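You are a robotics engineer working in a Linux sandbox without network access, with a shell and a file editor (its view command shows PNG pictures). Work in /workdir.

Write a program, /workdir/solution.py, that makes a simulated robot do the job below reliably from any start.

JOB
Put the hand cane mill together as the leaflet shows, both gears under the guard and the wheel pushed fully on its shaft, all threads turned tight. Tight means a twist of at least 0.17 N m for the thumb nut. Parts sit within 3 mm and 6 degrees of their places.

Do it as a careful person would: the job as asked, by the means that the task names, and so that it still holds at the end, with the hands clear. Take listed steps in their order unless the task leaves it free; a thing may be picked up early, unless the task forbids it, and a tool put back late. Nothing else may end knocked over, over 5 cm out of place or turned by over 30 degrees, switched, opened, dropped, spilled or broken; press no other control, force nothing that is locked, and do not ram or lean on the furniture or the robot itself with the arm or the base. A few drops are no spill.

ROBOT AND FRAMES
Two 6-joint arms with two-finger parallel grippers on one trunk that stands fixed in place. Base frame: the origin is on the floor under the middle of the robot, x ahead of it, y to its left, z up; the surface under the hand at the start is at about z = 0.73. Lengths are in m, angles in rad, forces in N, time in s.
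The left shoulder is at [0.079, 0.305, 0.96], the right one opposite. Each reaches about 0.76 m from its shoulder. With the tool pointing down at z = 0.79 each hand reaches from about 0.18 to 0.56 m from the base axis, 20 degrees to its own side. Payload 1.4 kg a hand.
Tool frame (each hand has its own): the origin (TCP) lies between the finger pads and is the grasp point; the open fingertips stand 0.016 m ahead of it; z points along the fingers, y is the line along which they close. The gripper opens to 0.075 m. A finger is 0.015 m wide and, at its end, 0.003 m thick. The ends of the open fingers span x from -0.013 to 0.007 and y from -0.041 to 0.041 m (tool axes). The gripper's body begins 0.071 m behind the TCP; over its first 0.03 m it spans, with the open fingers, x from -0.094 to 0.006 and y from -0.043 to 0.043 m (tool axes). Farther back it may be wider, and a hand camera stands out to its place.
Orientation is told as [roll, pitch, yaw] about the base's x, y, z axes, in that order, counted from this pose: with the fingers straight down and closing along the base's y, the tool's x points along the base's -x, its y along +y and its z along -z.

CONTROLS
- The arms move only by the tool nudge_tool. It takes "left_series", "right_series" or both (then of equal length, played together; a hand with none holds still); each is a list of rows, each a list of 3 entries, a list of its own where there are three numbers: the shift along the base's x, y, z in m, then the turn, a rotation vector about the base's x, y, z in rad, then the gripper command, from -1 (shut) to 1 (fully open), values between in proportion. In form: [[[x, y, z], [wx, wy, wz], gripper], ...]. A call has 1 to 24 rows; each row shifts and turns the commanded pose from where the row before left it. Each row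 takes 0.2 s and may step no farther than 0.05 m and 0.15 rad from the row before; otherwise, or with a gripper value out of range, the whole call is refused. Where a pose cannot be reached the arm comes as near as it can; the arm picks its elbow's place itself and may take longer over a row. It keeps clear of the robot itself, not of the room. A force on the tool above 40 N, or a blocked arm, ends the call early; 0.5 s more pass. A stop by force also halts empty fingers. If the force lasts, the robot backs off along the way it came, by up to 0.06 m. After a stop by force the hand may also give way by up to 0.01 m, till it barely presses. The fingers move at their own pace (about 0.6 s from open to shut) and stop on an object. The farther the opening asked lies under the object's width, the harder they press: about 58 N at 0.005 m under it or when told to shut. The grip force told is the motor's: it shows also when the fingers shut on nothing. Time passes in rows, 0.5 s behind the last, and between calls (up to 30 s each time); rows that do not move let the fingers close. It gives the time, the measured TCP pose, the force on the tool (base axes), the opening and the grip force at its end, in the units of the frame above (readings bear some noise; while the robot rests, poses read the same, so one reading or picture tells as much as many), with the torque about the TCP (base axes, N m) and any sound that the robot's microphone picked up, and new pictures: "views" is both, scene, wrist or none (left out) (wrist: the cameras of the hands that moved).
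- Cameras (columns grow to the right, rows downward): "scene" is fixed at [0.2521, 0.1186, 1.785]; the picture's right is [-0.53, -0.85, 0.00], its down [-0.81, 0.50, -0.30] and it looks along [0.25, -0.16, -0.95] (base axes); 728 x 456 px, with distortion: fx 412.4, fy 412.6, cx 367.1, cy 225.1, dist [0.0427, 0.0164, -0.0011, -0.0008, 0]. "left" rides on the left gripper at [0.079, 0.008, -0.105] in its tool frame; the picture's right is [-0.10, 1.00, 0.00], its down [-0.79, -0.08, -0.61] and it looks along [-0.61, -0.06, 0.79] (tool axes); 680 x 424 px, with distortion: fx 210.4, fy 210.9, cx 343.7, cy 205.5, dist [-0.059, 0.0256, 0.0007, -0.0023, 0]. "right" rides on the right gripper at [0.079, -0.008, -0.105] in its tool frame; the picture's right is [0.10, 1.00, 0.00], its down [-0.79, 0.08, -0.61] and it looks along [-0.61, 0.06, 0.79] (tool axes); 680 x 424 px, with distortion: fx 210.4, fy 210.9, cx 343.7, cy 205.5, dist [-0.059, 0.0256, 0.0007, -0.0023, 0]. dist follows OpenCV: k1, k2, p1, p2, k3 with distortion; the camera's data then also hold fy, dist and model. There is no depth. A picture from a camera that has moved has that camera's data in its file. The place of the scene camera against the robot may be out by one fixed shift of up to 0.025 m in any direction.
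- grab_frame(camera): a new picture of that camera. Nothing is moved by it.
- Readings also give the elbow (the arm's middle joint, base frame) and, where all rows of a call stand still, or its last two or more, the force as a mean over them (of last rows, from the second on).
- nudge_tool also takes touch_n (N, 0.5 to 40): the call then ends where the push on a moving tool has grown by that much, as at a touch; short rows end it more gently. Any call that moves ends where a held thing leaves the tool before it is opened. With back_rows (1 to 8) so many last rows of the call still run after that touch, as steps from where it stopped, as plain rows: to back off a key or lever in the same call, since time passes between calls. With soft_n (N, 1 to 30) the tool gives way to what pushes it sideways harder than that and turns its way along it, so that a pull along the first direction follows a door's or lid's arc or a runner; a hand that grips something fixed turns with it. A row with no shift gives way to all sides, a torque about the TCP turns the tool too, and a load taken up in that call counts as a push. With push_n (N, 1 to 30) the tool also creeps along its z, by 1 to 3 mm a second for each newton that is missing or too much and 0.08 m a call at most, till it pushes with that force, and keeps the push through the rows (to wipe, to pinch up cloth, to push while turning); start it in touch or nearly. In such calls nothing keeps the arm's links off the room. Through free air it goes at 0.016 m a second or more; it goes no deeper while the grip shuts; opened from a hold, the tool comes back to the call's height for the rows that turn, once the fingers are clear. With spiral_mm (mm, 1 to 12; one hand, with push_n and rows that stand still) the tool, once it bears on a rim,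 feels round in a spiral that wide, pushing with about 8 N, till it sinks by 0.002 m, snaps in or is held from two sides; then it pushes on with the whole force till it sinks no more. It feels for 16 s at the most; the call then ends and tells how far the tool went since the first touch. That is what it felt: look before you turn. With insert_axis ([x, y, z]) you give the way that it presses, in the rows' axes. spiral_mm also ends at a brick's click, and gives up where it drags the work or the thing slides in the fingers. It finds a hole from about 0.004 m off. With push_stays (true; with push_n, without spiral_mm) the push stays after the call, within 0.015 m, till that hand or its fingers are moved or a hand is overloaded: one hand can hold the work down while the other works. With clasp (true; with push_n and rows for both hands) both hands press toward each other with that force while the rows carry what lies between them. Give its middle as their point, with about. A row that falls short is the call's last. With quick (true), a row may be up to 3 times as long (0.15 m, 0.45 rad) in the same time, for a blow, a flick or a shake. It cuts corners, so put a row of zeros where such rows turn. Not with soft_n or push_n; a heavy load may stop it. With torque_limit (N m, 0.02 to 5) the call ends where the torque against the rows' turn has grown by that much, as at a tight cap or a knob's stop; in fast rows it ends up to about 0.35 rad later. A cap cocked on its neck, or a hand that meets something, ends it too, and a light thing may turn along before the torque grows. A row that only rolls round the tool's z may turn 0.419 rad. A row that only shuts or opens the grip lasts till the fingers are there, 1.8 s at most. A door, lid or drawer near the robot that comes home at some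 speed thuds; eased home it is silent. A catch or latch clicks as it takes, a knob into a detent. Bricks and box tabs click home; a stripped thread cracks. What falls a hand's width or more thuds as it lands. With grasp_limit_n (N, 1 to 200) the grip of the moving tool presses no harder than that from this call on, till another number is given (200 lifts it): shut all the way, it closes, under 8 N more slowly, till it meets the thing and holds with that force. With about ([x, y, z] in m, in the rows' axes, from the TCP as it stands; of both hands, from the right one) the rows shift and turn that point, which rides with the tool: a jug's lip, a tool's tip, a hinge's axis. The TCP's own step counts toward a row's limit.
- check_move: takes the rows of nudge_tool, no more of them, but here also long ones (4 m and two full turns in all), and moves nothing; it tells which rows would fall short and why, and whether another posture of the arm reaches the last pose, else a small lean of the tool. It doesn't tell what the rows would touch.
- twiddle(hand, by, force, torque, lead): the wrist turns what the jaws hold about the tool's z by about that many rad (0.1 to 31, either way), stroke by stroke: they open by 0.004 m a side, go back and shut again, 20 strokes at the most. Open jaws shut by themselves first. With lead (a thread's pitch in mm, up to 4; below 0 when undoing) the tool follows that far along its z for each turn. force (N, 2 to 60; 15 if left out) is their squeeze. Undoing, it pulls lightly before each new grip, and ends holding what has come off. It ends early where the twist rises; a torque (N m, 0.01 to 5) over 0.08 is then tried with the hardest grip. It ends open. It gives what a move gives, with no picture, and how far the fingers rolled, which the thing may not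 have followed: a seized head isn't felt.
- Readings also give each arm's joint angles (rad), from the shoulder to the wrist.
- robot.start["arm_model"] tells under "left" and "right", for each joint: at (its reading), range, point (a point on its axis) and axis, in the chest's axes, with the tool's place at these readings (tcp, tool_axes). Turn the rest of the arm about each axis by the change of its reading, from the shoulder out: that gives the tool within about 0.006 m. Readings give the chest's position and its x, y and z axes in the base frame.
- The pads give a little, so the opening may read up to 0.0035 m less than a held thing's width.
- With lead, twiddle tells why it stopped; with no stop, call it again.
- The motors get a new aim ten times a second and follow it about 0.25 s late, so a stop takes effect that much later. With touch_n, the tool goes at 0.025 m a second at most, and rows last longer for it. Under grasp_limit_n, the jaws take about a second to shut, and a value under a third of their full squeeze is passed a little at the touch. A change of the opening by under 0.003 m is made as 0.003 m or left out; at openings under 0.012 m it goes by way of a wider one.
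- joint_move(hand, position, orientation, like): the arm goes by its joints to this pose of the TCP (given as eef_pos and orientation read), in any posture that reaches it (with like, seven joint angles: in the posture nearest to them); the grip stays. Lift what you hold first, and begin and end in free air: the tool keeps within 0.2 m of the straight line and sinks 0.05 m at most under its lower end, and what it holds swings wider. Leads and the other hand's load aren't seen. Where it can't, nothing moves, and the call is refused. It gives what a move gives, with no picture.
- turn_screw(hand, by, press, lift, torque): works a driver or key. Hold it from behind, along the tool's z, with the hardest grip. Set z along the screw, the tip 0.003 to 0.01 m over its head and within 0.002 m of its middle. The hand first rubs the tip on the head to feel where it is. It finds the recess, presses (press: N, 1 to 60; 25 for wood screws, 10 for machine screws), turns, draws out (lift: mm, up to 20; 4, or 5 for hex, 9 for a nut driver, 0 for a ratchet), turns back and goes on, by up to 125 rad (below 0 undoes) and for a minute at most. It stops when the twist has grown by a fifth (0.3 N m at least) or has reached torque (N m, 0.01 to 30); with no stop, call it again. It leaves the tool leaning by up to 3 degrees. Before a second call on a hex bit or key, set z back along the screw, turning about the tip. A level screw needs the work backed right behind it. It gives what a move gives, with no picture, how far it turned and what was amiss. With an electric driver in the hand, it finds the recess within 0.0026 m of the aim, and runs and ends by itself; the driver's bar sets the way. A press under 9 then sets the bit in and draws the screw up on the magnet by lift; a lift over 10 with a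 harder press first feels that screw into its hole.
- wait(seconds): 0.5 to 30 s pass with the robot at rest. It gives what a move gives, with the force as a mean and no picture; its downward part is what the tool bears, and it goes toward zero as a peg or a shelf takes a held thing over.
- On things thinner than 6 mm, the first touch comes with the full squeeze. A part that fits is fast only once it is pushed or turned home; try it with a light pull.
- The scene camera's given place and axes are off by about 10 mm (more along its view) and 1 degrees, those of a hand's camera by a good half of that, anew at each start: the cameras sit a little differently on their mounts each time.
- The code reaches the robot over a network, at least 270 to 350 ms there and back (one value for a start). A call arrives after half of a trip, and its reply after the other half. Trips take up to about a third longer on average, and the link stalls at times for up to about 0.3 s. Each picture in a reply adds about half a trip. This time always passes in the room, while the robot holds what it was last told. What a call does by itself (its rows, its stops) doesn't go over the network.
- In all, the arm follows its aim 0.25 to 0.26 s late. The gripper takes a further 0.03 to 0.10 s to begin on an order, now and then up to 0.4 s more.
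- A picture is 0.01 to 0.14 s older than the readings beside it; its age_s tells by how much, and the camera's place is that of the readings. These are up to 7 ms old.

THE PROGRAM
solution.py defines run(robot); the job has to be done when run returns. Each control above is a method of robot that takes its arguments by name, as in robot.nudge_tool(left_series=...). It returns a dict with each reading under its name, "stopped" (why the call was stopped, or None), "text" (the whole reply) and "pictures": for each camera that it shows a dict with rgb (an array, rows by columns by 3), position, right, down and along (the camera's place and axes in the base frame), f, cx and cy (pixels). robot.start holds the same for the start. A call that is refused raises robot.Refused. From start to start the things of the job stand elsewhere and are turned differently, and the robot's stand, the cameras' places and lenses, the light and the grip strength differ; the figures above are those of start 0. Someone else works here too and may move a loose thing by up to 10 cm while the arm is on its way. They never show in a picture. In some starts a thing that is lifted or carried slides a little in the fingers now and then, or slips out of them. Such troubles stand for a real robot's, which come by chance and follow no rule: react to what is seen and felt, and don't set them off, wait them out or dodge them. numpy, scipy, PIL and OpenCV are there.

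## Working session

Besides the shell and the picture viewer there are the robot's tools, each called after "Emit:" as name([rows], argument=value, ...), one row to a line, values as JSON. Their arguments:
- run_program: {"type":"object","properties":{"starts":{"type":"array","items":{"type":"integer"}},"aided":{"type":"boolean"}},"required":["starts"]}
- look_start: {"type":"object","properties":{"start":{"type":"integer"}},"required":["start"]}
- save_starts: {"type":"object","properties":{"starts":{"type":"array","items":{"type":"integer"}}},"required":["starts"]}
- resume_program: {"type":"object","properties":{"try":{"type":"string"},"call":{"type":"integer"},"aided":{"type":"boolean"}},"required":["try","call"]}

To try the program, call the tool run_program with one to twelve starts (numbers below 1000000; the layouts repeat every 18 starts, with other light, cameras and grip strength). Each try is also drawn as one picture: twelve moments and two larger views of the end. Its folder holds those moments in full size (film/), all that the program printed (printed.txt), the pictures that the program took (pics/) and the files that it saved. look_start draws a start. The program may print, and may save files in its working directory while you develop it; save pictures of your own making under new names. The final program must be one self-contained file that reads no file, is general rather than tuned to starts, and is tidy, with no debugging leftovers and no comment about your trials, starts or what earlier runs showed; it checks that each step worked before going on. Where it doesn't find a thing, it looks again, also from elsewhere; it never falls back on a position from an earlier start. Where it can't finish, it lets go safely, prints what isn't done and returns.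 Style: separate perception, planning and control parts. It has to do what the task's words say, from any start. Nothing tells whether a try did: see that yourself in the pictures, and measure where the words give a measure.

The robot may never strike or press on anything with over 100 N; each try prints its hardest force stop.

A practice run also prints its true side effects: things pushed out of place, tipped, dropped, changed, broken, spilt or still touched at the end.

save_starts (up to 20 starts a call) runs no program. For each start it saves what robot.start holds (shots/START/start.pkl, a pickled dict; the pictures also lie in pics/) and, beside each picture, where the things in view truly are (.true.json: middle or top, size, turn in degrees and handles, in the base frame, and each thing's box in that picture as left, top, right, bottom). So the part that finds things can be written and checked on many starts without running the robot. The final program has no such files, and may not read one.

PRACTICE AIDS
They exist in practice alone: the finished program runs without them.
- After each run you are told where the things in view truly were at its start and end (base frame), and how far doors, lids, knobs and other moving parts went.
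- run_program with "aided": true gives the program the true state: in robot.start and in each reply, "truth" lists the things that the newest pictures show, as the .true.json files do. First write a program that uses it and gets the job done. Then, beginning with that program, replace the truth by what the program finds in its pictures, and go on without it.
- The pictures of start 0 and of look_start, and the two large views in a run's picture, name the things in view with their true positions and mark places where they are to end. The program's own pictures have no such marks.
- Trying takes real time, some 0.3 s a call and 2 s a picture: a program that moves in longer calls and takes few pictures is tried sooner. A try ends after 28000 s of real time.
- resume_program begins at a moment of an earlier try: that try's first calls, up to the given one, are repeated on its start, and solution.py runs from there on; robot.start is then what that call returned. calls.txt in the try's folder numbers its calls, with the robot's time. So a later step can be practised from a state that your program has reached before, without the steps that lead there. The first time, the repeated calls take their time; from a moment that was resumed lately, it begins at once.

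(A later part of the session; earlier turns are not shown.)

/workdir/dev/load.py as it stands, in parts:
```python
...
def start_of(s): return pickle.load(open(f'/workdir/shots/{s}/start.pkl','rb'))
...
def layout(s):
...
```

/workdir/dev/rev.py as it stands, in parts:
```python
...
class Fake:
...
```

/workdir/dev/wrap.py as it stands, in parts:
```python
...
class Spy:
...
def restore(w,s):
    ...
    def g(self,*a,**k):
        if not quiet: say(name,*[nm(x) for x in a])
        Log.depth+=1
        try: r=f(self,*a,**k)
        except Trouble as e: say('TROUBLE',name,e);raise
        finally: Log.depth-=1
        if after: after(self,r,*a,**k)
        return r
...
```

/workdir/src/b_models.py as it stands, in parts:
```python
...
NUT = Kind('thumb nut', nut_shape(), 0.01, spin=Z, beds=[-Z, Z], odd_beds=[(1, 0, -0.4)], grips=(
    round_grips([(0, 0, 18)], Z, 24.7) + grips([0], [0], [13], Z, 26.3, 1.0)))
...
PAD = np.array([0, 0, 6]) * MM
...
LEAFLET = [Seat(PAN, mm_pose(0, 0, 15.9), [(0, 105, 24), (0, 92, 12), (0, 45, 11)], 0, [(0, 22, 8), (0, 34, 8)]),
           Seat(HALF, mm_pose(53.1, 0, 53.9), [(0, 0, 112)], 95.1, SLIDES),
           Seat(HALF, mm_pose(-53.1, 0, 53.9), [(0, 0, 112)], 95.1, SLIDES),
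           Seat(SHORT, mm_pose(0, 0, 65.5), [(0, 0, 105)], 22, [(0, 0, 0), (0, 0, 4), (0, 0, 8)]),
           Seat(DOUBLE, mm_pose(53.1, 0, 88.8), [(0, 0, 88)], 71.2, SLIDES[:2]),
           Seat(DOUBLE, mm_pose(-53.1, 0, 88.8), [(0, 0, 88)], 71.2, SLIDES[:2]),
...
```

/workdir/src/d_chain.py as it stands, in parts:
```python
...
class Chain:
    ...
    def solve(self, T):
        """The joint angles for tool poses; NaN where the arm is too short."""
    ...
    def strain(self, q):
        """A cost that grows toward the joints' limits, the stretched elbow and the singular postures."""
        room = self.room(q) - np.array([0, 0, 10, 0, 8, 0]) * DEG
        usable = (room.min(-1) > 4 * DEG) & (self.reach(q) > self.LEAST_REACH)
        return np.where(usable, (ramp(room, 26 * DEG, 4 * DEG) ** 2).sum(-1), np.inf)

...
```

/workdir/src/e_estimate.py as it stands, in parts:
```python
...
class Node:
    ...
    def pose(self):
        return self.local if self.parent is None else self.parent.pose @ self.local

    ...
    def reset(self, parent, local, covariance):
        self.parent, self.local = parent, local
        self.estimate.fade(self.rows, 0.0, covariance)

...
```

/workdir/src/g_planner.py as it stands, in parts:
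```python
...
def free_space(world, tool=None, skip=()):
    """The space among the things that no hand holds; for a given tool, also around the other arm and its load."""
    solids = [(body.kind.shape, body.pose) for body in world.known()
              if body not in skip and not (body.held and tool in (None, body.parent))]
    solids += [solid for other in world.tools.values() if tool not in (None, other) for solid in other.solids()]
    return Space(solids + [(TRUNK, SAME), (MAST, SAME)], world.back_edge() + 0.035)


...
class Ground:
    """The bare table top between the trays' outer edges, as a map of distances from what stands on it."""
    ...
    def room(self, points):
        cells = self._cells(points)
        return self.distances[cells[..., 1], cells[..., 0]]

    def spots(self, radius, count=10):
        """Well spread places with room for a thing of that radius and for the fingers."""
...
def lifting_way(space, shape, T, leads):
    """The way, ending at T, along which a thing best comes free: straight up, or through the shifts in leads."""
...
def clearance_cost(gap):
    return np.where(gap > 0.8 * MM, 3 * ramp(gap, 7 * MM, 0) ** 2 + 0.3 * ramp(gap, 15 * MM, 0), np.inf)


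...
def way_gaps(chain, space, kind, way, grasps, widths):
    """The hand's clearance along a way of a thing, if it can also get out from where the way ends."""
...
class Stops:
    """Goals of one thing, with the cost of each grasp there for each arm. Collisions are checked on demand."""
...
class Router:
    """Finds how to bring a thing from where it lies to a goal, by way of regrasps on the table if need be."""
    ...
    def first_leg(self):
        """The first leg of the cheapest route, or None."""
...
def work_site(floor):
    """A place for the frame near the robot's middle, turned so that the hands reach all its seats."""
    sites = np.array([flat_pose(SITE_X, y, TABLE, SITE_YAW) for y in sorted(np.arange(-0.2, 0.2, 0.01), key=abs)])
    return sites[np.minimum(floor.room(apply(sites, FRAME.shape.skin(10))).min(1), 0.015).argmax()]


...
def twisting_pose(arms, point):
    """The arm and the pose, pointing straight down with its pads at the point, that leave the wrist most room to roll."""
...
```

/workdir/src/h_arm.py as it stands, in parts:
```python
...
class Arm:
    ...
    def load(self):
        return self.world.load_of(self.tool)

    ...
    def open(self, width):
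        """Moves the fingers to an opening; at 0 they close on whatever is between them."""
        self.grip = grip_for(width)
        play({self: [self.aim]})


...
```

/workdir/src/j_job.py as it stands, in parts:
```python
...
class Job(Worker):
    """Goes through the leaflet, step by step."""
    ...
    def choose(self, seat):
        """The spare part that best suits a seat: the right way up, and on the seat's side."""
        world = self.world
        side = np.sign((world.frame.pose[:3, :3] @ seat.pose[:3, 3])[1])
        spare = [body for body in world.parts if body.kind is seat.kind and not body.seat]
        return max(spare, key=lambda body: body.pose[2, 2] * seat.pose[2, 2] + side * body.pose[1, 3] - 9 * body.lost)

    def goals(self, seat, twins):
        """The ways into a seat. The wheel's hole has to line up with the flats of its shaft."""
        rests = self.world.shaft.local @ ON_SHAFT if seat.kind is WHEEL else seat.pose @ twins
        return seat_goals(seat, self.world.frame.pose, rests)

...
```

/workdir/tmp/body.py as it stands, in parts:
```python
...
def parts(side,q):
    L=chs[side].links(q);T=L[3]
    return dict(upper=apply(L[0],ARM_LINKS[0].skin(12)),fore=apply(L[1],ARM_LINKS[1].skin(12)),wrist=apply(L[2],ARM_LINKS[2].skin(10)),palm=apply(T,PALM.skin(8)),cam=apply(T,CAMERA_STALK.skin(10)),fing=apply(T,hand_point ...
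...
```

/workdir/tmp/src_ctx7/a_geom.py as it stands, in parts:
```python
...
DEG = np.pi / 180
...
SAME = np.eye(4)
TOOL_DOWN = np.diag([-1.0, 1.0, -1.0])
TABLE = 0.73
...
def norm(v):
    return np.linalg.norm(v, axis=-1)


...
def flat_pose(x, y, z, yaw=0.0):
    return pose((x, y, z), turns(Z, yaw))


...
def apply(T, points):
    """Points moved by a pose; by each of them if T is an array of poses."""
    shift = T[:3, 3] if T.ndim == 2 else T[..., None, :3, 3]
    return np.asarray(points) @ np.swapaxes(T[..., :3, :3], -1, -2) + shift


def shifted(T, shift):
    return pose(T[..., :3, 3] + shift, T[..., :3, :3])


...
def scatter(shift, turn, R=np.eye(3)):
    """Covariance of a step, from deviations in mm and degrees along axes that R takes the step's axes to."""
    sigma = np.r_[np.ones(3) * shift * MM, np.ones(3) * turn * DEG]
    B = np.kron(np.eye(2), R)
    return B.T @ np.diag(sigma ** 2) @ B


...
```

```bash
cd /workdir; for s in 0 5 8 9 10 12; do echo == $s; awk '/CHECKPOINT 12/{f=1} /CHECKPOINT 13/{f=0} f' runs/017_start$s/log.txt | grep -E "route|pick |TROUBLE" | sed -E 's/ +/ /g' | cut -c1-130 | uniq -f1 | head -14; done; cat tmp/routes.py
```

```text
== 0
752 route LL 5.4
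752 pick feed_chute10 left w18 g[14.6 3. 69.2] z[-10 99 0] to [320. 131.7 734.3] 
778 route L 1.2
778 pick feed_chute10 left w35 g[ -0. -12. 75.] z[ 0 0 -100] seat 
835 route inf
835 TROUBLE fetch there is no way to bring the feed chute to its seat
== 5
1095 route LLL 8.4
1095 pick feed_chute10 left w18 g[-18.5 -16. 69.2] z[74 67 0] to [348.3 400. 734.3] 
1124 route LL 3.7
1124 pick feed_chute10 left w35 g[ 0. 6.8 72. ] z[ 0 87 -50] to [493.1 90.9 734.3] 
1150 route L 0.7
1150 pick feed_chute10 left w35 g[ 0. -0.6 75. ] z[ 0 10 -99] seat 
== 8
824 route LRL 11.3
824 pick feed_chute10 left w18 g[-18.5 13. 69.2] z[ 74 -67 0] to [ 211.8 -269. 734.9] 
850 route RL 6.8
850 pick feed_chute10 right w18 g[-18.5 -16. 69.2] z[74 67 0] to [533.1 20.9 734.3] 
879 route L 1.7
879 pick feed_chute10 left w35 g[ 0. 24.1 74.7] z[ 0 31 -95] seat 
== 9
796 route LRL 10.9
796 pick feed_chute10 left w18 g[-18.5 13. 69.2] z[ 74 -67 0] to [ 211.8 -259. 734.9] 
821 route RL 6.4
821 pick feed_chute10 right w18 g[-18.5 -16. 69.2] z[74 67 0] to [579.1 86.9 734.3] 
850 route L 1.6
850 pick feed_chute10 left w35 g[ 0. -0.6 75. ] z[ 0 10 -99] seat 
== 10
796 route LLL 11.1
796 pick feed_chute10 left w62 g[-17.2 9. 63. ] z[87 0 50] to [301.8 481. 734.9] 
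824 route LL 6.0
824 pick feed_chute10 left w18 g[-18.5 -16. 69.2] z[74 67 0] to [373.1 470.9 734.3] 
849 route L 0.9
849 pick feed_chute10 left w35 g[ 0. -0.6 75. ] z[ 0 10 -99] seat 
== 12
897 route inf
897 TROUBLE fetch there is no way to bring the feed chute to its seat
903 route LLL 9.7
903 pick feed_chute10 left w18 g[-18. -16.5 69.2] z[67 74 0] to [378.3 420. 734.3] 
932 route LL 4.0
932 pick feed_chute10 left w35 g[ 0. 7.5 73. ] z[ 0 74 -67] to [509.1 26.9 734.3] 
955 route L 0.9
955 pick feed_chute10 left w35 g[ -0. -12. 75.] z[ 0 0 -100] seat 
1157 TROUBLE _enter the feed chute does not go into its seat
1158 TROUBLE insert the feed chute does not go into its seat
1158 TROUBLE deliver the feed chute does not go into its seat
1169 route L 2.2
1169 pick feed_chute10 left w35 g[ 0. -0.6 75. ] z[ 0 10 -99] seat 
exec(open('/workdir/dev/rev.py').read())
if len(sys.argv)>2:
    FINGER_HULLS[:]=[finger_shape(side,[(15,7,-3,0,3),(8.6,9.2,-10.4,0,3.3),(-16.1,8.6,-39,0,6),(-39.1,8.9,-66,0,16),(-52.4,8.6,-82,0,21.3),(-58.1,9.1,-88.5,0,22.5),(-64.8,9.1,-88.5,0,22.5)]) for side in (1,-1)]
s=int(sys.argv[1]);w=Job(Fake(start_of(s)));W=w.world;L,F=layout(s)
for b,(k,T) in zip([W.trays[0]]+W.parts[:8]+[W.trays[1]]+W.parts[8:],L): b.reset(None,T,scatter(1,1));b.lost=False
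W.frame.lost=False;W.frame.reset(None,work_site(Ground(free_space(W,skip=[W.frame]),W.trays)),scatter(1,1))
out=[]
for seat in LEAFLET:
    b=w.choose(seat);t=time.process_time()
    r=Router(w.arms,free_space(W,skip=[b]),b.kind,line(b.pose,.04*Z),w.goals(seat,SAME[None]),w.spots(b));leg=r.first_leg()
    rel=r.hops[-1][3][0].goals[r.hops[-1][3][1]].release*1e3 if leg else None
    out.append('%s:%s%.1f%s'%(b.kind.name[:3],''.join('LR'[h[0]] for h in r.hops),r.cost,'/%d'%norm(rel) if leg and rel.any() else ''))
    b.reset(W.frame,seat.pose,scatter(1,1));b.seat=seat
print(s,*out)
```

```bash
cd /workdir && cat src/d_chain.py; ls runs/021_start3/film | head -20; ls start0/pics
```

```text
# ======================================================================================
# Kinematics
# ======================================================================================
class Chain:
    """One arm: a turning base, three pitch joints, and a wrist that swings sideways and rolls."""
    JOINTS = [0, 1, 3, 4, 5, 6]
    LEAST_REACH = 0.08

    def __init__(self, model, chest):
        self.mirrored = model['axis'][0][2] > 0
        at, points = self.posture(model['at']), np.array(model['point'])[self.JOINTS]
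        self.limits = np.sort([self.posture(limits) for limits in np.transpose(model['range'])], axis=0)
        self.base = self.mount = chest @ pose(np.r_[points[0, :2], points[1, 2]])
        self.shoulder = norm(points[1, :2] - points[0, :2])
        self.upper, self.fore = norm(points[2] - points[1]), norm(points[3] - points[2])
        outward = turns(Z, -at[0]) @ X
        forearm = points[3] - points[2]
        self.kink = at[1] + at[2] - np.arctan2(forearm @ outward, forearm[2])
        pitch = at[1:4].sum()
        down = outward * np.sin(pitch) + Z * np.cos(pitch)
        self.drop = (points[4] - points[3]) @ down
        self.tcp = np.array(model['tool_axes']) @ (model['tcp'] - points[3] - self.drop * down)
        self.limits[0, 2] = self.kink + 10 * DEG
        self.gauge = self.solve(pose(self.mount[:3, 3] + (0.41, 0, -0.12), TOOL_DOWN))
        self.adjust(np.zeros(6))

    def adjust(self, offsets):
        """Allows for joints that are off their readings. The readings give the tool's place rightly in the gauge posture."""
        self.low, self.high = self.limits + offsets
        self.shift = (self.tool(self.gauge) - self.tool(self.gauge + offsets))[:3, 3]
        self.base = shifted(self.mount, self.shift)

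    def posture(self, readings):
        """The joint angles, counted alike for both arms."""
        q = np.array(readings)[self.JOINTS]
        return q * [-1, 1, 1, 1, -1, -1] + [0, 0, 0, 0, np.pi, 0] if self.mirrored else q

    def links(self, q):
        """Poses of the upper arm, the forearm, the wrist and the tool; q may be an array of postures."""
        q = np.moveaxis(q, -1, 0)
        T = self.base @ pose(R=turns(Z, -q[0])) @ pose(X * self.shoulder, turns(Y, q[1]))
        fore = T @ pose(Z * self.upper, turns(Y, q[2] - self.kink))
        wrist = fore @ pose(Z * self.fore, turns(Y, q[3] + self.kink))
        tool = wrist @ pose(Z * self.drop, turns(X, np.pi / 2 - q[4]) @ turns(Z, -q[5])) @ pose(self.tcp)
        return T, fore, wrist, tool

    def tool(self, q):
        return self.links(q)[3]

    def solve(self, T):
        """The joint angles for tool poses; NaN where the arm is too short."""
        T = inv(self.base) @ T
        wrist = T[..., :3, 3] - T[..., :3, :3] @ self.tcp
        azimuth = np.arctan2(wrist[..., 1], wrist[..., 0])
        R = turns(Z, -azimuth) @ T[..., :3, :3]
        pitch = np.arctan2(R[..., 0, 2], R[..., 2, 2]) % (2 * np.pi)
        out = norm(wrist[..., :2]) - self.shoulder - self.drop * np.sin(pitch)
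        up = wrist[..., 2] - self.drop * np.cos(pitch)
        cosine = (out ** 2 + up ** 2 - self.upper ** 2 - self.fore ** 2) / (2 * self.upper * self.fore)
        bend = np.arccos(np.where(abs(cosine) <= 1, cosine, np.nan))
        lift = np.arctan2(out, up) - np.arctan2(self.fore * np.sin(bend), self.upper + self.fore * np.cos(bend))
        return np.stack([-azimuth, lift, bend + self.kink, pitch - lift - bend - self.kink,
                         np.pi / 2 + np.arcsin(np.clip(R[..., 1, 2], -1, 1)),
                         np.arctan2(-R[..., 1, 0], R[..., 1, 1])], axis=-1)

    def room(self, q):
        """How far each joint is from its nearer limit."""
        return np.nan_to_num(np.minimum(q - self.low, self.high - q), nan=-1)

    def reach(self, q):
        """How far out from the base's axis the wrist is."""
        pitches = np.cumsum(q[..., 1:4], axis=-1) - (0, self.kink, 0)
        return self.shoulder + np.sin(pitches) @ (self.upper, self.fore, self.drop)

    def strain(self, q):
        """A cost that grows toward the joints' limits, the stretched elbow and the singular postures."""
        room = self.room(q) - np.array([0, 0, 10, 0, 8, 0]) * DEG
        usable = (room.min(-1) > 4 * DEG) & (self.reach(q) > self.LEAST_REACH)
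        return np.where(usable, (ramp(room, 26 * DEG, 4 * DEG) ** 2).sum(-1), np.inf)

    def jacobian(self, q):
        """The tool's step, in its own axes, for a turn of each joint."""
        T = self.tool(q + np.vstack([np.zeros(6), 1e-5 * np.eye(6)]))
        return np.array([step_between(T[0], t) for t in T[1:]]).T / 1e-5

    def gravity(self, q, load):
        """The torque of the arm's own weight, and of a load at the tool, about each joint."""
        upper, fore, wrist, tool = self.links(q + np.vstack([np.zeros(6), 1e-5 * np.eye(6)]))
        masses = [(1.5, upper, Z * self.upper / 2), (1.0, fore, Z * self.fore / 2), (0.45, wrist, (-0.04, 0, 0.074)),
                  (0.4, tool, -self.tcp), (0.6, tool, (-0.035, 0, -0.09)), (load, tool, (0, 0, 0))]
        energy = sum(9.81 * mass * (T[:, 2, :3] @ np.asarray(at, float) + T[:, 2, 3]) for mass, T, at in masses)
        return (energy[0] - energy[1:]) / 1e-5
00_0s.png
01_102s.png
02_172s.png
03_355s.png
04_547s.png
05_927s.png
06_1144s.png
07_1573s.png
08_2002s.png
09_2836s.png
10_3319s.png
11_3508s.png
000_left.json
000_left.png
000_right.json
000_right.png
000_scene.json
000_scene.png
```

```bash
cd /workdir && cat > tmp/site.py <<'E'
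exec(open('/workdir/dev/rev.py').read())
import time
np.set_printoptions(precision=1,suppress=True,linewidth=200)
ck=pickle.load(open(f'runs/021_start2/ck_12.pkl','rb'));w=Job(Fake(ck['start']));restore(w,ck['state']);W=w.world
seat=LEAFLET[12];b=w.choose(seat)
for x in (0.34,0.36,0.38,0.40):
  for yaw in (-75,-60,-45,-30):
   for y in (0,0.09):
    W.frame.reset(None,flat_pose(x,y,TABLE,yaw*DEG),scatter(1,1));sp=free_space(W,skip=[b]+W.trays+[p for p in W.parts if not p.seat])
    G=w.goals(seat,SAME[None]);st=Stops(w.arms,sp,b.kind,G);g=st.grasps;out=[]
    for a in (0,1):
        ok=np.flatnonzero(np.isfinite(st.costs[a,0]))
        gaps=way_gaps(w.arms[a].chain,st.spaces[a],b.kind,G[0].way,g.poses[ok],g.widths[ok]);c=st.costs[a,0,ok]+clearance_cost(gaps)
        P=g.poses[ok];f=np.isfinite(c)
        for nm,m in (('in',(abs(P[:,0,1])>.9)&(P[:,1,0]>0)&(P[:,2,3]>.06)),('out',(abs(P[:,0,1])>.9)&(P[:,1,0]<=0)&(P[:,2,3]>.06)),('oth',(abs(P[:,0,1])<=.9)|(P[:,2,3]<=.06))):
            if (f&m).any(): out.append('%s-%s n%d c%.1f lean%d..%d'%('LR'[a],nm,(f&m).sum(),c[f&m].min(),*(np.arctan2(P[f&m,1,2],-P[f&m,2,2])/DEG).round().astype(int)[np.argsort(P[f&m,1,2])[[0,-1]]]))
    print(x,y,yaw,' | '.join(out))
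E
python tmp/site.py
```

```text
0.34 0 -75 L-in n6 c2.0 lean-18..0
0.34 0.09 -75 
0.34 0 -60 L-in n8 c0.7 lean-18..0
0.34 0.09 -60 L-in n8 c0.8 lean-18..0
0.34 0 -45 L-in n15 c0.6 lean-18..18
0.34 0.09 -45 L-in n15 c0.6 lean-18..18
0.34 0 -30 L-in n21 c0.4 lean-18..18 | R-out n16 c0.2 lean24..60
0.34 0.09 -30 L-in n38 c0.1 lean-18..42 | R-out n20 c0.2 lean24..66
0.36 0 -75 L-in n13 c1.1 lean-18..12
0.36 0.09 -75 L-in n3 c2.7 lean-6..12
0.36 0 -60 L-in n15 c0.6 lean-18..18
0.36 0.09 -60 L-in n15 c0.7 lean-18..18
0.36 0 -45 L-in n29 c0.3 lean-18..36
0.36 0.09 -45 L-in n29 c0.1 lean-18..36
0.36 0 -30 L-in n20 c0.5 lean-18..18 | R-out n23 c0.1 lean24..66
0.36 0.09 -30 L-in n38 c0.1 lean-18..42 | R-out n25 c0.1 lean24..66
0.38 0 -75 L-in n18 c0.5 lean-18..24
0.38 0.09 -75 L-in n5 c1.0 lean0..24
0.38 0 -60 L-in n25 c0.1 lean-18..36
0.38 0.09 -60 L-in n25 c0.1 lean-18..36
0.38 0 -45 L-in n34 c0.2 lean-18..36 | L-out n4 c2.9 lean24..36 | R-out n9 c0.8 lean24..66
0.38 0.09 -45 L-in n40 c0.1 lean-18..54 | L-out n6 c2.1 lean24..48 | R-out n10 c0.3 lean24..66
0.38 0 -30 L-in n18 c0.6 lean-18..12 | R-out n25 c0.1 lean24..72
0.38 0.09 -30 L-in n37 c0.1 lean-18..42 | R-out n25 c0.1 lean24..66
0.4 0 -75 L-in n25 c0.3 lean-12..36
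0.4 0.09 -75 L-in n11 c0.8 lean6..36
0.4 0 -60 L-in n34 c0.1 lean-18..42
0.4 0.09 -60 L-in n35 c0.1 lean-18..42 | L-out n1 c2.8 lean72..72
0.4 0 -45 L-in n33 c0.2 lean-18..36 | L-out n7 c1.3 lean24..42 | R-out n23 c0.1 lean24..66
0.4 0.09 -45 L-in n50 c0.1 lean-18..66 | L-out n14 c0.4 lean24..54 | R-out n25 c0.1 lean24..66
0.4 0 -30 L-in n15 c0.7 lean-18..12 | R-out n30 c0.1 lean24..78
0.4 0.09 -30 L-in n36 c0.1 lean-18..42 | L-out n1 c3.2 lean24..24 | R-out n29 c0.1 lean24..78
```

```bash
cd /workdir && cat > tmp/site.py <<'E'
exec(open('/workdir/dev/rev.py').read())
import time
np.set_printoptions(precision=1,suppress=True,linewidth=200)
s=int(sys.argv[1]);ys=[float(v) for v in sys.argv[2:]]
ck=pickle.load(open(f'runs/021_start{s}/ck_0.pkl','rb'))
for y in ys:
 for x in (0.34,0.36,0.38):
  for yaw in (-60,-50,-40,-30):
    w=Job(Fake(ck['start']));restore(w,ck['state']);W=w.world
    W.frame.reset(None,flat_pose(x,y,TABLE,yaw*DEG),scatter(1,1));out=[]
    for seat in LEAFLET:
        b=w.choose(seat);sp=free_space(W,skip=[b]+W.trays+[p for p in W.parts if not p.seat])
        G=w.goals(seat,SAME[None])[:1];st=Stops(w.arms,sp,b.kind,G);g=st.grasps;best=[]
        for a in (0,1):
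            ok=np.argsort(st.costs[a,0])[:min(300,np.isfinite(st.costs[a,0]).sum())]
            c=st.costs[a,0,ok]+clearance_cost(way_gaps(w.arms[a].chain,st.spaces[a],b.kind,G[0].way,g.poses[ok],g.widths[ok])) if len(ok) else np.array([np.inf])
            best.append(c.min())
        o='%s %s%.1f'%(b.kind.name[:2],'LR'[np.argmin(best)],min(best))
        if b.kind is NUT:
            arm,T=twisting_pose(w.arms,apply(W.frame.pose,seat.pose[:3,3]+(0,0,.027)));o+='/%.1f'%arm.chain.strain(arm.chain.solve(shifted(T,.03*Z)))
        out.append(o)
        b.reset(W.frame,seat.pose,scatter(1,1));b.seat=seat
    print(x,y,yaw,*out,flush=True)
E
(python tmp/site.py 2 0 > tmp/s0.txt &) ; python tmp/site.py 2 0.1 > tmp/s1.txt; sleep 20; cat tmp/s0.txt tmp/s1.txt
```

```text
0.34 0.0 -60 ju Linf ha L0.5 ha L1.2 sh L0.8 do R0.5 do L0.5 lo L0.2 ha R2.7 ha Linf to L0.3 th R0.7/inf th L0.2/0.2 fe L0.7 ge L0.6 ha R0.3
0.34 0.0 -50 ju Linf ha L1.4 ha L0.6 sh L1.4 do R0.5 do L0.5 lo L0.2 ha R2.7 ha Linf to L0.3 th R0.8/inf th L0.2/0.3 fe L0.7 ge L0.6 ha R0.3
0.34 0.0 -40 ju Linf ha R0.6 ha L0.4 sh L1.3 do R0.5 do L0.5 lo L0.2 ha R2.7 ha Linf to L0.3 th L0.9/inf th L0.2/0.3 fe L0.5 ge L0.6 ha R0.3
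0.34 0.0 -30 ju Linf ha L0.4 ha L0.4 sh L1.1 do R0.5 do L0.4 lo L0.2 ha L2.6 ha Linf to L0.3 th L0.8/inf th L0.2/0.7 fe R0.2 ge L0.6 ha R0.3
0.36 0.0 -60 ju Linf ha L0.4 ha Linf sh L0.8 do R0.5 do L0.4 lo L0.2 ha R2.7 ha Linf to L0.3 th R0.9/inf th L0.2/0.3 fe L0.6 ge L0.6 ha R0.3
0.36 0.0 -50 ju Linf ha R0.6 ha L0.7 sh L0.8 do R0.5 do R0.5 lo L0.2 ha R2.7 ha Linf to L0.3 th R1.0/inf th L0.2/0.3 fe L0.3 ge L0.6 ha R0.3
0.36 0.0 -40 ju Linf ha R0.6 ha L0.4 sh L0.9 do R0.5 do L0.5 lo L0.2 ha R2.7 ha Linf to L0.3 th R1.2/inf th L0.2/0.4 fe L0.2 ge L0.6 ha R0.3
0.36 0.0 -30 ju Linf ha L0.4 ha L0.4 sh R0.9 do R0.5 do L0.4 lo L0.2 ha R2.7 ha Linf to L0.3 th L1.3/inf th L0.2/0.9 fe R0.1 ge L0.6 ha R0.3
0.38 0.0 -60 ju Linf ha L0.4 ha L0.4 sh L0.8 do R0.5 do L0.4 lo L0.2 ha R2.7 ha Linf to L0.3 th R1.2/inf th L0.3/0.4 fe L0.1 ge L0.7 ha R0.3
0.38 0.0 -50 ju Linf ha R0.6 ha L0.4 sh L0.8 do R0.5 do R0.5 lo L0.2 ha R2.7 ha Linf to L0.3 th R1.7/inf th L0.3/0.5 fe L0.1 ge L0.6 ha R0.3
0.38 0.0 -40 ju Linf ha R0.5 ha L0.5 sh L0.8 do R0.5 do R0.5 lo L0.2 ha R2.7 ha Linf to L0.3 th Linf/inf th L0.3/0.5 fe R0.2 ge L0.6 ha R0.3
0.38 0.0 -30 ju Linf ha R0.5 ha L0.4 sh R0.8 do R0.5 do L0.4 lo L0.2 ha R2.7 ha Linf to L0.3 th Linf/inf th L0.3/0.6 fe R0.1 ge L0.6 ha R0.4
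0.34 0.1 -60 ju Linf ha L0.4 ha L1.3 sh L0.8 do L0.4 do L0.5 lo L0.2 ha L2.7 ha Linf to L0.2 th L0.3/0.7 th L0.2/0.1 fe L0.9 ge L0.6 ha R0.3
0.34 0.1 -50 ju Linf ha L0.4 ha L0.8 sh R1.5 do R0.5 do L0.5 lo L0.2 ha L2.6 ha Linf to L0.2 th L0.3/0.7 th L0.2/0.1 fe L0.7 ge L0.6 ha R0.3
0.34 0.1 -40 ju Linf ha L0.5 ha L0.5 sh L1.2 do R0.5 do L0.5 lo L0.2 ha L2.7 ha Linf to L0.2 th L0.3/0.6 th L0.2/0.1 fe L0.3 ge L0.6 ha R0.3
0.34 0.1 -30 ju Linf ha L0.4 ha L0.4 sh L1.2 do R0.5 do L0.5 lo L0.2 ha L2.6 ha Linf to L0.2 th L0.3/0.6 th L0.2/0.1 fe L0.1 ge L0.6 ha R0.3
0.36 0.1 -60 ju Linf ha L0.4 ha Linf sh L0.8 do L0.5 do L0.5 lo L0.2 ha L2.7 ha Linf to L0.2 th L0.4/inf th L0.2/0.1 fe L0.7 ge L0.6 ha R0.3
0.36 0.1 -50 ju Linf ha L0.4 ha L1.0 sh L0.8 do L0.5 do L0.4 lo L0.2 ha L2.6 ha Linf to L0.2 th L0.4/inf th L0.2/0.1 fe L0.2 ge L0.6 ha R0.3
0.36 0.1 -40 ju Linf ha L0.5 ha L0.4 sh L0.9 do R0.5 do L0.5 lo L0.2 ha L2.7 ha Linf to L0.2 th L0.4/1.2 th L0.2/0.1 fe L0.1 ge L0.6 ha R0.3
0.36 0.1 -30 ju Linf ha R0.5 ha L0.4 sh L0.9 do R0.5 do L0.5 lo L0.2 ha L2.7 ha Linf to L0.2 th L0.4/1.0 th L0.2/0.1 fe L0.1 ge L0.6 ha R0.4
0.38 0.1 -60 ju Linf ha L0.4 ha L0.4 sh L0.8 do L0.5 do L0.5 lo L0.2 ha L2.7 ha Linf to L0.3 th L0.5/inf th L0.2/0.1 fe L0.1 ge L0.6 ha R0.3
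0.38 0.1 -50 ju Linf ha L0.4 ha L0.4 sh L0.8 do L0.5 do L0.4 lo L0.2 ha L2.6 ha Linf to L0.3 th L0.5/inf th L0.2/0.1 fe L0.1 ge L0.6 ha R0.3
0.38 0.1 -40 ju Linf ha L0.5 ha L0.4 sh L0.8 do R0.5 do L0.5 lo L0.2 ha L2.7 ha Linf to L0.2 th L0.5/inf th L0.2/0.1 fe L0.1 ge L0.6 ha R0.3
0.38 0.1 -30 ju Linf ha R0.5 ha L0.4 sh L0.8 do R0.5 do L0.5 lo L0.2 ha L2.8 ha Linf to L0.2 th L0.5/inf th L0.2/0.1 fe L0.1 ge L0.6 ha R0.4
```

```bash
cd /workdir && cat > tmp/routes.py <<'E'
exec(open('/workdir/dev/rev.py').read())
SITE_X,SITE_YAW=float(sys.argv[1]),float(sys.argv[2])*DEG;which=eval(sys.argv[3])
for s in map(int,sys.argv[4:]):
    w=Job(Fake(start_of(s)));W=w.world;L,F=layout(s);t=time.process_time()
    for b,(k,T) in zip([W.trays[0]]+W.parts[:8]+[W.trays[1]]+W.parts[8:],L): b.reset(None,T,scatter(1,1));b.lost=False
    W.frame.lost=False;W.frame.reset(None,work_site(Ground(free_space(W,skip=[W.frame]),W.trays)),scatter(1,1))
    out=[]
    for k,seat in enumerate(LEAFLET):
        b=w.choose(seat)
        if k in which:
            sp=free_space(W,skip=[b]);lift=lifting_way(sp,b.kind.shape,b.pose,np.zeros((0,3)))
            r=Router(w.arms,sp,b.kind,lift,w.goals(seat,SAME[None]),w.spots(b));leg=r.first_leg()
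            rel=r.hops[-1][3][0].goals[r.hops[-1][3][1]].release*1e3 if leg else None
            out.append('%s:%s%.1f%s'%(b.kind.name[:3],''.join('LR'[h[0]] for h in r.hops),r.cost,'/%d'%norm(rel) if leg and rel.any() else ''))
        b.reset(W.frame,seat.pose,scatter(1,1));b.seat=seat
    print(*sys.argv[1:3],s,'y%.2f'%W.frame.pose[1,3],*out,'t%d'%(time.process_time()-t),flush=True)
E
(for c in "0.34 -60" "0.34 -35"; do python tmp/routes.py $c "[0,12,13,14]" 0 2 4 7 13 16; done > tmp/s0.txt &) ; for c in "0.33 -30" "0.35 -45"; do python tmp/routes.py $c "[0,12,13,14]" 0 2 4 7 13 16; done > tmp/s1.txt; sleep 20; cat tmp/s0.txt tmp/s1.txt
```

```text
0.34 -60 0 y-0.02 jui:LL6.2/34 fee:inf gea:LL7.0 han:R0.8 t8
0.34 -60 2 y-0.02 jui:LL6.3/34 fee:inf gea:LL7.0 han:R0.8 t7
0.34 -60 4 y0.11 jui:LL7.8/34 fee:inf gea:LL7.0 han:R4.6 t6
0.34 -60 7 y0.00 jui:LL6.3/34 fee:inf gea:LL6.8 han:R0.8 t7
0.34 -60 13 y0.04 jui:LL6.9/34 fee:inf gea:LL7.0 han:R1.1 t6
0.34 -60 16 y0.09 jui:LL8.1/34 fee:inf gea:LL7.0 han:R1.3 t5
0.34 -35 0 y0.00 jui:L4.1/34 fee:inf gea:LR7.0 han:R1.6 t6
0.34 -35 2 y0.00 jui:L4.6/34 fee:LL3.9 gea:LR7.0 han:R1.6 t5
0.34 -35 4 y0.11 jui:LL7.7/34 fee:LRL11.8 gea:LL7.0 han:R4.7 t11
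0.34 -35 7 y0.00 jui:L4.1/34 fee:LRL10.0 gea:LL6.8 han:R1.6 t7
0.34 -35 13 y0.03 jui:LL6.8/34 fee:LRL10.4 gea:LL6.9 han:R4.4 t8
0.34 -35 16 y0.10 jui:LL8.0/34 fee:LL3.4 gea:LL7.0 han:R2.9 t6
0.33 -30 0 y0.00 jui:L3.5/34 fee:inf gea:LR6.9 han:R3.4 t7
0.33 -30 2 y0.00 jui:L4.1/34 fee:LL3.9 gea:LR6.9 han:R3.4 t6
0.33 -30 4 y0.09 jui:LL7.7/34 fee:LRL10.6 gea:LL7.0 han:R4.7 t8
0.33 -30 7 y0.00 jui:L3.5/34 fee:LRL10.1 gea:LL6.8 han:R3.6 t6
0.33 -30 13 y0.01 jui:L4.4/34 fee:LRL10.2 gea:LL6.9 han:R4.5 t6
0.33 -30 16 y0.08 jui:LL8.0/34 fee:LL3.4 gea:LL7.0 han:R4.5 t6
0.35 -45 0 y-0.01 jui:LL6.2/34 fee:inf gea:LL7.1 han:R0.8 t8
0.35 -45 2 y-0.01 jui:LL6.2/34 fee:LL3.8 gea:LL7.1 han:R0.8 t6
0.35 -45 4 y0.11 jui:LL7.8/34 fee:LRL12.5 gea:LL7.0 han:R4.7 t10
0.35 -45 7 y0.00 jui:LL6.3/34 fee:LRL10.5 gea:LL6.8 han:R0.8 t8
0.35 -45 13 y0.04 jui:LL6.8/34 fee:LRL11.2 gea:LL6.9 han:R1.2 t9
0.35 -45 16 y0.10 jui:LL8.1/34 fee:LL3.8 gea:LL7.0 han:R1.3 t6
```

```bash
cd /workdir && cat > tmp/tw.py <<'E'
exec(open('/workdir/dev/rev.py').read())
np.set_printoptions(precision=1,suppress=True,linewidth=200)
for s in (2,3,4,13):
  ck=pickle.load(open(f'runs/021_start{s}/ck_12.pkl','rb'));w=Job(Fake(ck['start']));restore(w,ck['state']);W=w.world
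  for x,y,yaw in ((.34,0,-60),(.34,0,-40),(.34,-.04,-40),(.34,.04,-40),(.34,.08,-40),(.35,0,-45)):
    F=flat_pose(x,y,TABLE,yaw*DEG);o=[]
    for dz in (0.021,0.051):
      p=apply(F,LEAFLET[10].pose[:3,3]+(0,0,dz+.006));T=pose(p+PAD,TOOL_DOWN)
      o+=[a.chain.room(a.chain.solve(T))[[2,3]]/DEG for a in w.arms]
    print(s,x,y,yaw,*o)
E
python tmp/tw.py;(python tmp/routes.py 0.34 -38 "range(15)" $(seq 0 17) > tmp/s0.txt &) ; timeout 560 python tmp/routes.py 0.345 -46 "range(15)" $(seq 0 17) > tmp/s1.txt; sleep 10; cat tmp/s0.txt tmp/s1.txt | cut -d' ' -f3-
```

```text
2 0.34 0 -60 [ 0.7 -4. ] [31.   7.3] [-57.3 -57.3] [22.3 -0.3]
2 0.34 0 -40 [9.  0.1] [18.8  1.9] [-57.3 -57.3] [ 4.8 -8.5]
2 0.34 -0.04 -40 [-57.3 -57.3] [33.7  8.5] [-57.3 -57.3] [25.5  1.1]
2 0.34 0.04 -40 [29.   9.2] [-57.3 -57.3] [19.8  1.3] [-57.3 -57.3]
2 0.34 0.08 -40 [40.9 14.2] [-57.3 -57.3] [33.8  7.3] [-57.3 -57.3]
2 0.35 0 -45 [-57.3 -57.3] [15.2  0.2] [-57.3 -57.3] [ -4.7 -13.1]
3 0.34 0 -60 [8.3 1.5] [32.3  8.7] [-57.3 -57.3] [23.8  1.1]
3 0.34 0 -40 [14.5  4.4] [20.6  3.4] [-57.3 -57.3] [ 7.8 -6.3]
3 0.34 -0.04 -40 [-57.3 -57.3] [34.9  9.8] [-57.3 -57.3] [27.   2.5]
3 0.34 0.04 -40 [32.4 12.5] [-57.3 -57.3] [23.9  4.9] [-57.3 -57.3]
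3 0.34 0.08 -40 [43.8 17.2] [-57.3 -57.3] [37.  10.4] [-57.3 -57.3]
3 0.35 0 -45 [ 2.1 -1.6] [17.3  1.9] [-57.3 -57.3] [ 1.2 -9.4]
4 0.34 0 -60 [-3.4 -6.5] [38.4 13.9] [-57.3 -57.3] [30.8  6.8]
4 0.34 0 -40 [ 6.9 -1.4] [28.6  9.8] [-57.3 -57.3] [19.   1.7]
4 0.34 -0.04 -40 [-57.3 -57.3] [40.8 14.9] [-57.3 -57.3] [33.5  7.9]
4 0.34 0.04 -40 [28.   8.3] [ 7.3 -0. ] [18.5  0.3] [-57.3 -57.3]
4 0.34 0.08 -40 [40.  13.4] [-57.3 -57.3] [32.9  6.4] [-57.3 -57.3]
4 0.35 0 -45 [-57.3 -57.3] [26.1  8.6] [-57.3 -57.3] [15.7  0.2]
13 0.34 0 -60 [-57.3 -57.3] [34.2 10.9] [-57.3 -57.3] [26.3  3.6]
13 0.34 0 -40 [-1.6 -6.8] [23.3  6.1] [-57.3 -57.3] [12.5 -2.6]
13 0.34 -0.04 -40 [-57.3 -57.3] [36.8 12. ] [-57.3 -57.3] [29.3  4.9]
13 0.34 0.04 -40 [25.   5.9] [-57.3 -57.3] [14.7 -2.6] [-57.3 -57.3]
13 0.34 0.08 -40 [37.9 11.4] [-57.3 -57.3] [30.5  4.4] [-57.3 -57.3]
13 0.35 0 -45 [-57.3 -57.3] [20.5  4.8] [-57.3 -57.3] [ 8.3 -4.6]
0 y0.00 jui:L4.6/34 hal:R2.4/12 hal:L2.1/18 sho:L1.2 dou:R0.8 dou:L0.8 lon:R0.4 hal:R1.9/15 hal:L2.8/15 top:R1.1 thu:R0.8 thu:L0.4 fee:inf gea:LL7.0 han:R1.0 t18
1 y0.00 jui:L4.1/34 hal:R2.2/12 hal:L2.4/12 sho:L1.5 dou:R0.8 dou:L0.8 lon:R0.4 hal:R1.9/15 hal:L2.8/15 top:R1.0 thu:R0.8 thu:L0.4 fee:LL3.9 gea:LL6.9 han:R1.0 t11
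2 y0.00 jui:LL6.2/34 hal:R2.4/12 hal:L2.6/18 sho:L1.2 dou:R0.8 dou:L0.8 lon:R0.4 hal:R1.9/15 hal:L2.8/15 top:R1.1 thu:R0.8 thu:L0.4 fee:LL3.9 gea:LL7.0 han:R1.0 t12
3 y0.00 jui:L4.8/34 hal:R2.1/12 hal:LL6.6 sho:L1.6 dou:R0.8 dou:L0.9 lon:R0.4 hal:R1.9/15 hal:L2.8/15 top:R1.3 thu:R0.8 thu:L0.4 fee:LRL11.2 gea:LL6.9 han:R3.7 t16
4 y0.11 jui:LL7.7/34 hal:R2.1/12 hal:L2.1/18 sho:L4.0/8 dou:R0.8 dou:L0.8 lon:R0.4 hal:R1.9/15 hal:L2.8/15 top:RL4.4 thu:RL3.8 thu:L0.5 fee:LRL12.0 gea:LL7.0 han:R4.7 t17
5 y0.00 jui:L4.6/34 hal:R2.1/12 hal:L2.2/18 sho:L1.7 dou:R0.8 dou:L0.8 lon:R0.5 hal:R1.9/15 hal:L2.8/15 top:R1.0 thu:R0.8 thu:L0.4 fee:LRL10.1 gea:LL6.8 han:R1.0 t12
6 y0.00 jui:L4.6/34 hal:R2.1/12 hal:L2.6/18 sho:L1.5 dou:R0.8 dou:L0.9 lon:R0.4 hal:R1.9/15 hal:L2.8/15 top:R1.8 thu:R0.8 thu:L0.4 fee:inf gea:LL6.9 han:R1.4 t8
7 y0.00 jui:L4.6/34 hal:R2.1/12 hal:L2.8/18 sho:L1.7 dou:R0.8 dou:L0.8 lon:R0.4 hal:R1.9/15 hal:L2.8/15 top:R1.0 thu:R0.8 thu:L0.4 fee:LRL10.1 gea:LL6.8 han:R1.0 t12
8 y0.00 jui:L4.6/34 hal:R2.1/12 hal:LL6.6 sho:L1.3 dou:R0.8 dou:L0.9 lon:R0.4 hal:R1.9/15 hal:L2.8/15 top:R1.4 thu:R0.8 thu:L0.4 fee:LRL10.5 gea:LR7.0 han:R3.7 t17
9 y0.00 jui:L4.6/34 hal:R2.1/12 hal:L2.1/18 sho:L1.7 dou:R0.8 dou:L0.8 lon:R0.5 hal:R1.9/15 hal:L2.8/15 top:R1.0 thu:R0.8 thu:L0.4 fee:LRL10.3 gea:LL6.8 han:R1.0 t17
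10 y0.05 jui:LL7.5/34 hal:R2.5/18 hal:L3.4/18 sho:L2.9 dou:R0.8 dou:L0.9 lon:R0.4 hal:R1.9/15 hal:L2.8/15 top:RL4.5 thu:R1.8 thu:L0.4 fee:LLL12.1 gea:LL6.9 han:R4.7 t21
11 y0.00 jui:LL6.6/34 hal:R2.5/18 hal:L2.1/18 sho:L1.9 dou:R0.8 dou:L0.9 lon:R0.5 hal:R1.9/15 hal:L2.8/15 top:R1.1 thu:R0.8 thu:L0.4 fee:LRL11.2 gea:LL6.9 han:R4.3 t17
12 y0.00 jui:L5.4/34 hal:R2.1/12 hal:L2.2/18 sho:L3.2/4 dou:R0.8 dou:L0.9 lon:R0.4 hal:R1.9/15 hal:L2.8/15 top:R1.3 thu:R0.8 thu:L0.4 fee:LLL10.0 gea:LL6.9 han:R4.4 t11
13 y0.03 jui:LL6.8/34 hal:R2.5/18 hal:L2.9/18 sho:L3.2/4 dou:R0.8 dou:L0.9 lon:R0.4 hal:R1.9/15 hal:L2.8/15 top:R1.6 thu:R1.2 thu:L0.4 fee:LRL11.0 gea:LL6.9 han:R2.5 t17
14 y0.06 jui:LL7.8/34 hal:R2.7/18 hal:LL6.6 sho:L4.1/8 dou:R0.8 dou:L0.9 lon:R0.4 hal:R1.9/15 hal:L2.8/15 top:RL4.5 thu:R2.2 thu:L0.6 fee:LRL10.4 gea:LL6.9 han:R5.1 t19
15 y0.00 jui:L5.5/34 hal:R2.1/12 hal:L1.3 sho:L2.0 dou:R0.8 dou:L0.9 lon:R0.4 hal:R1.9/15 hal:L2.8/15 top:R1.3 thu:R0.8 thu:L0.4 fee:inf gea:LL6.9 han:R3.9 t11
16 y0.09 jui:LL8.0/34 hal:R2.1/12 hal:L3.4/18 sho:L7.0/8 dou:R0.8 dou:L0.8 lon:R0.4 hal:R1.9/15 hal:L2.8/15 top:RL4.3 thu:RL3.8 thu:L0.9 fee:LL3.6 gea:LL6.9 han:R1.8 t16
17 y0.00 jui:L4.7/34 hal:R2.1/12 hal:L2.1/18 sho:L1.5 dou:R0.8 dou:L0.9 lon:R0.4 hal:R1.9/15 hal:L2.8/15 top:R1.3 thu:R0.8 thu:L0.4 fee:inf gea:LR7.0 han:R4.3 t11
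0 y-0.01 jui:LL6.2/34 hal:R2.4/12 hal:L2.2/18 sho:L1.3 dou:R0.8 dou:L0.9 lon:R0.4 hal:R1.9/15 hal:L2.8/15 top:R1.4 thu:R0.7 thu:L0.4 fee:inf gea:LL7.1 han:R0.8 t18
1 y0.00 jui:L4.1/34 hal:R2.2/12 hal:L3.2/18 sho:L1.5 dou:R0.8 dou:L0.9 lon:R0.4 hal:R1.9/15 hal:L2.8/15 top:R1.1 thu:R0.7 thu:L0.4 fee:LL4.6 gea:LL6.9 han:R0.8 t12
2 y-0.01 jui:LL6.2/34 hal:R2.4/12 hal:L3.1/18 sho:L1.3 dou:R0.8 dou:L0.9 lon:R0.4 hal:R1.9/15 hal:L2.8/15 top:R1.4 thu:R0.7 thu:L0.4 fee:LL4.5 gea:LL7.1 han:R0.8 t14
3 y0.00 jui:LL6.6/34 hal:R2.1/12 hal:LL6.7 sho:L1.7 dou:R0.8 dou:L0.9 lon:R0.4 hal:R1.9/15 hal:L2.8/15 top:R1.7 thu:R0.7 thu:L0.4 fee:LRL11.9 gea:LL7.0 han:R0.9 t18
4 y0.11 jui:LL7.7/34 hal:R2.1/12 hal:L2.1/18 sho:L2.7/8 dou:R0.8 dou:L0.8 lon:R0.4 hal:R1.9/15 hal:L2.8/15 top:RL4.4 thu:RL3.8 thu:L0.5 fee:LRL13.3 gea:LL7.0 han:R4.7 t18
5 y0.00 jui:LL6.3/34 hal:R2.1/12 hal:L2.2/18 sho:L1.7/8 dou:R0.8 dou:L0.8 lon:R0.4 hal:R1.9/15 hal:L2.8/15 top:R1.1 thu:R0.7 thu:L0.4 fee:LRL11.1 gea:LL6.8 han:R0.8 t16
6 y0.00 jui:LL6.5/34 hal:R2.1/12 hal:L3.1/18 sho:L1.5 dou:R0.8 dou:L0.9 lon:R0.4 hal:R1.9/15 hal:L2.8/15 top:R2.2 thu:R0.7 thu:L0.4 fee:inf gea:LL6.9 han:R0.9 t10
7 y0.00 jui:LL6.3/34 hal:R2.1/12 hal:L2.8/18 sho:L1.7/8 dou:R0.8 dou:L0.8 lon:R0.4 hal:R1.9/15 hal:L2.8/15 top:R1.2 thu:R0.7 thu:L0.4 fee:LRL11.0 gea:LL6.8 han:R0.8 t15
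8 y0.00 jui:LL6.5/34 hal:R2.1/12 hal:LL6.7 sho:L1.4 dou:R0.8 dou:L0.9 lon:R0.4 hal:R1.9/15 hal:L2.8/15 top:R1.8 thu:R0.7 thu:L0.4 fee:LRL11.1 gea:LR7.1 han:R0.9 t19
9 y0.00 jui:LL6.3/34 hal:R2.1/12 hal:L2.1/18 sho:L1.7/8 dou:R0.8 dou:L0.8 lon:R0.4 hal:R1.9/15 hal:L2.8/15 top:R1.1 thu:R0.7 thu:L0.4 fee:LRL11.2 gea:LL6.8 han:R0.8 t23
10 y0.06 jui:LL7.5/34 hal:R2.5/18 hal:L3.4/18 sho:L2.4/8 dou:R0.8 dou:L0.8 lon:R0.4 hal:R1.9/15 hal:L2.8/15 top:R1.5 thu:RL4.0 thu:L0.4 fee:LRL12.8 gea:LL7.0 han:R4.5 t20
11 y0.00 jui:LL6.6/34 hal:R2.5/18 hal:L2.1/18 sho:L1.9/8 dou:R0.8 dou:L0.9 lon:R0.4 hal:R1.9/15 hal:L2.8/15 top:R1.4 thu:R0.7 thu:L0.4 fee:LRL11.9 gea:LL7.0 han:R0.9 t18
12 y0.00 jui:LL6.5/34 hal:R2.1/12 hal:L2.2/18 sho:L2.4/8 dou:R0.8 dou:L0.9 lon:R0.4 hal:R1.9/15 hal:L2.8/15 top:R1.7 thu:R0.7 thu:L0.4 fee:LLL10.6 gea:LL6.9 han:R1.0 t18
13 y0.04 jui:LL6.8/34 hal:R2.5/18 hal:L2.9/18 sho:L2.3/8 dou:R0.8 dou:L0.9 lon:R0.4 hal:R1.9/15 hal:L2.8/15 top:R1.4 thu:R1.2 thu:L0.4 fee:LRL11.9 gea:LL7.0 han:R1.1 t18
14 y0.08 jui:LL7.8/34 hal:R2.5/18 hal:LL6.9 sho:L3.0/8 dou:R0.8 dou:L0.8 lon:R0.4 hal:R1.9/15 hal:L2.8/15 top:R1.9 thu:RL3.9 thu:L0.6 fee:LLL11.0 gea:LL7.0 han:R5.1 t21
15 y0.00 jui:LL6.6/34 hal:R2.1/12 hal:L1.4 sho:L2.0/8 dou:R0.8 dou:L0.9 lon:R0.4 hal:R1.9/15 hal:L2.8/15 top:R1.7 thu:R0.7 thu:L0.4 fee:inf gea:LL7.0 han:R0.9 t12
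16 y0.10 jui:LL8.1/34 hal:R2.1/12 hal:L4.4/18 sho:L7.0/8 dou:R0.8 dou:L0.8 lon:R0.4 hal:R1.9/15 hal:L2.8/15 top:R2.4 thu:RL3.8 thu:L0.9 fee:LL4.4 gea:LL7.0 han:R1.3 t15
17 y0.00 jui:LL6.6/34 hal:R2.1/12 hal:L2.1/18 sho:L1.6 dou:R0.8 dou:L0.9 lon:R0.4 hal:R1.9/15 hal:L2.8/15 top:R1.5 thu:R0.7 thu:L0.4 fee:inf gea:LL7.1 han:R0.9 t14
```

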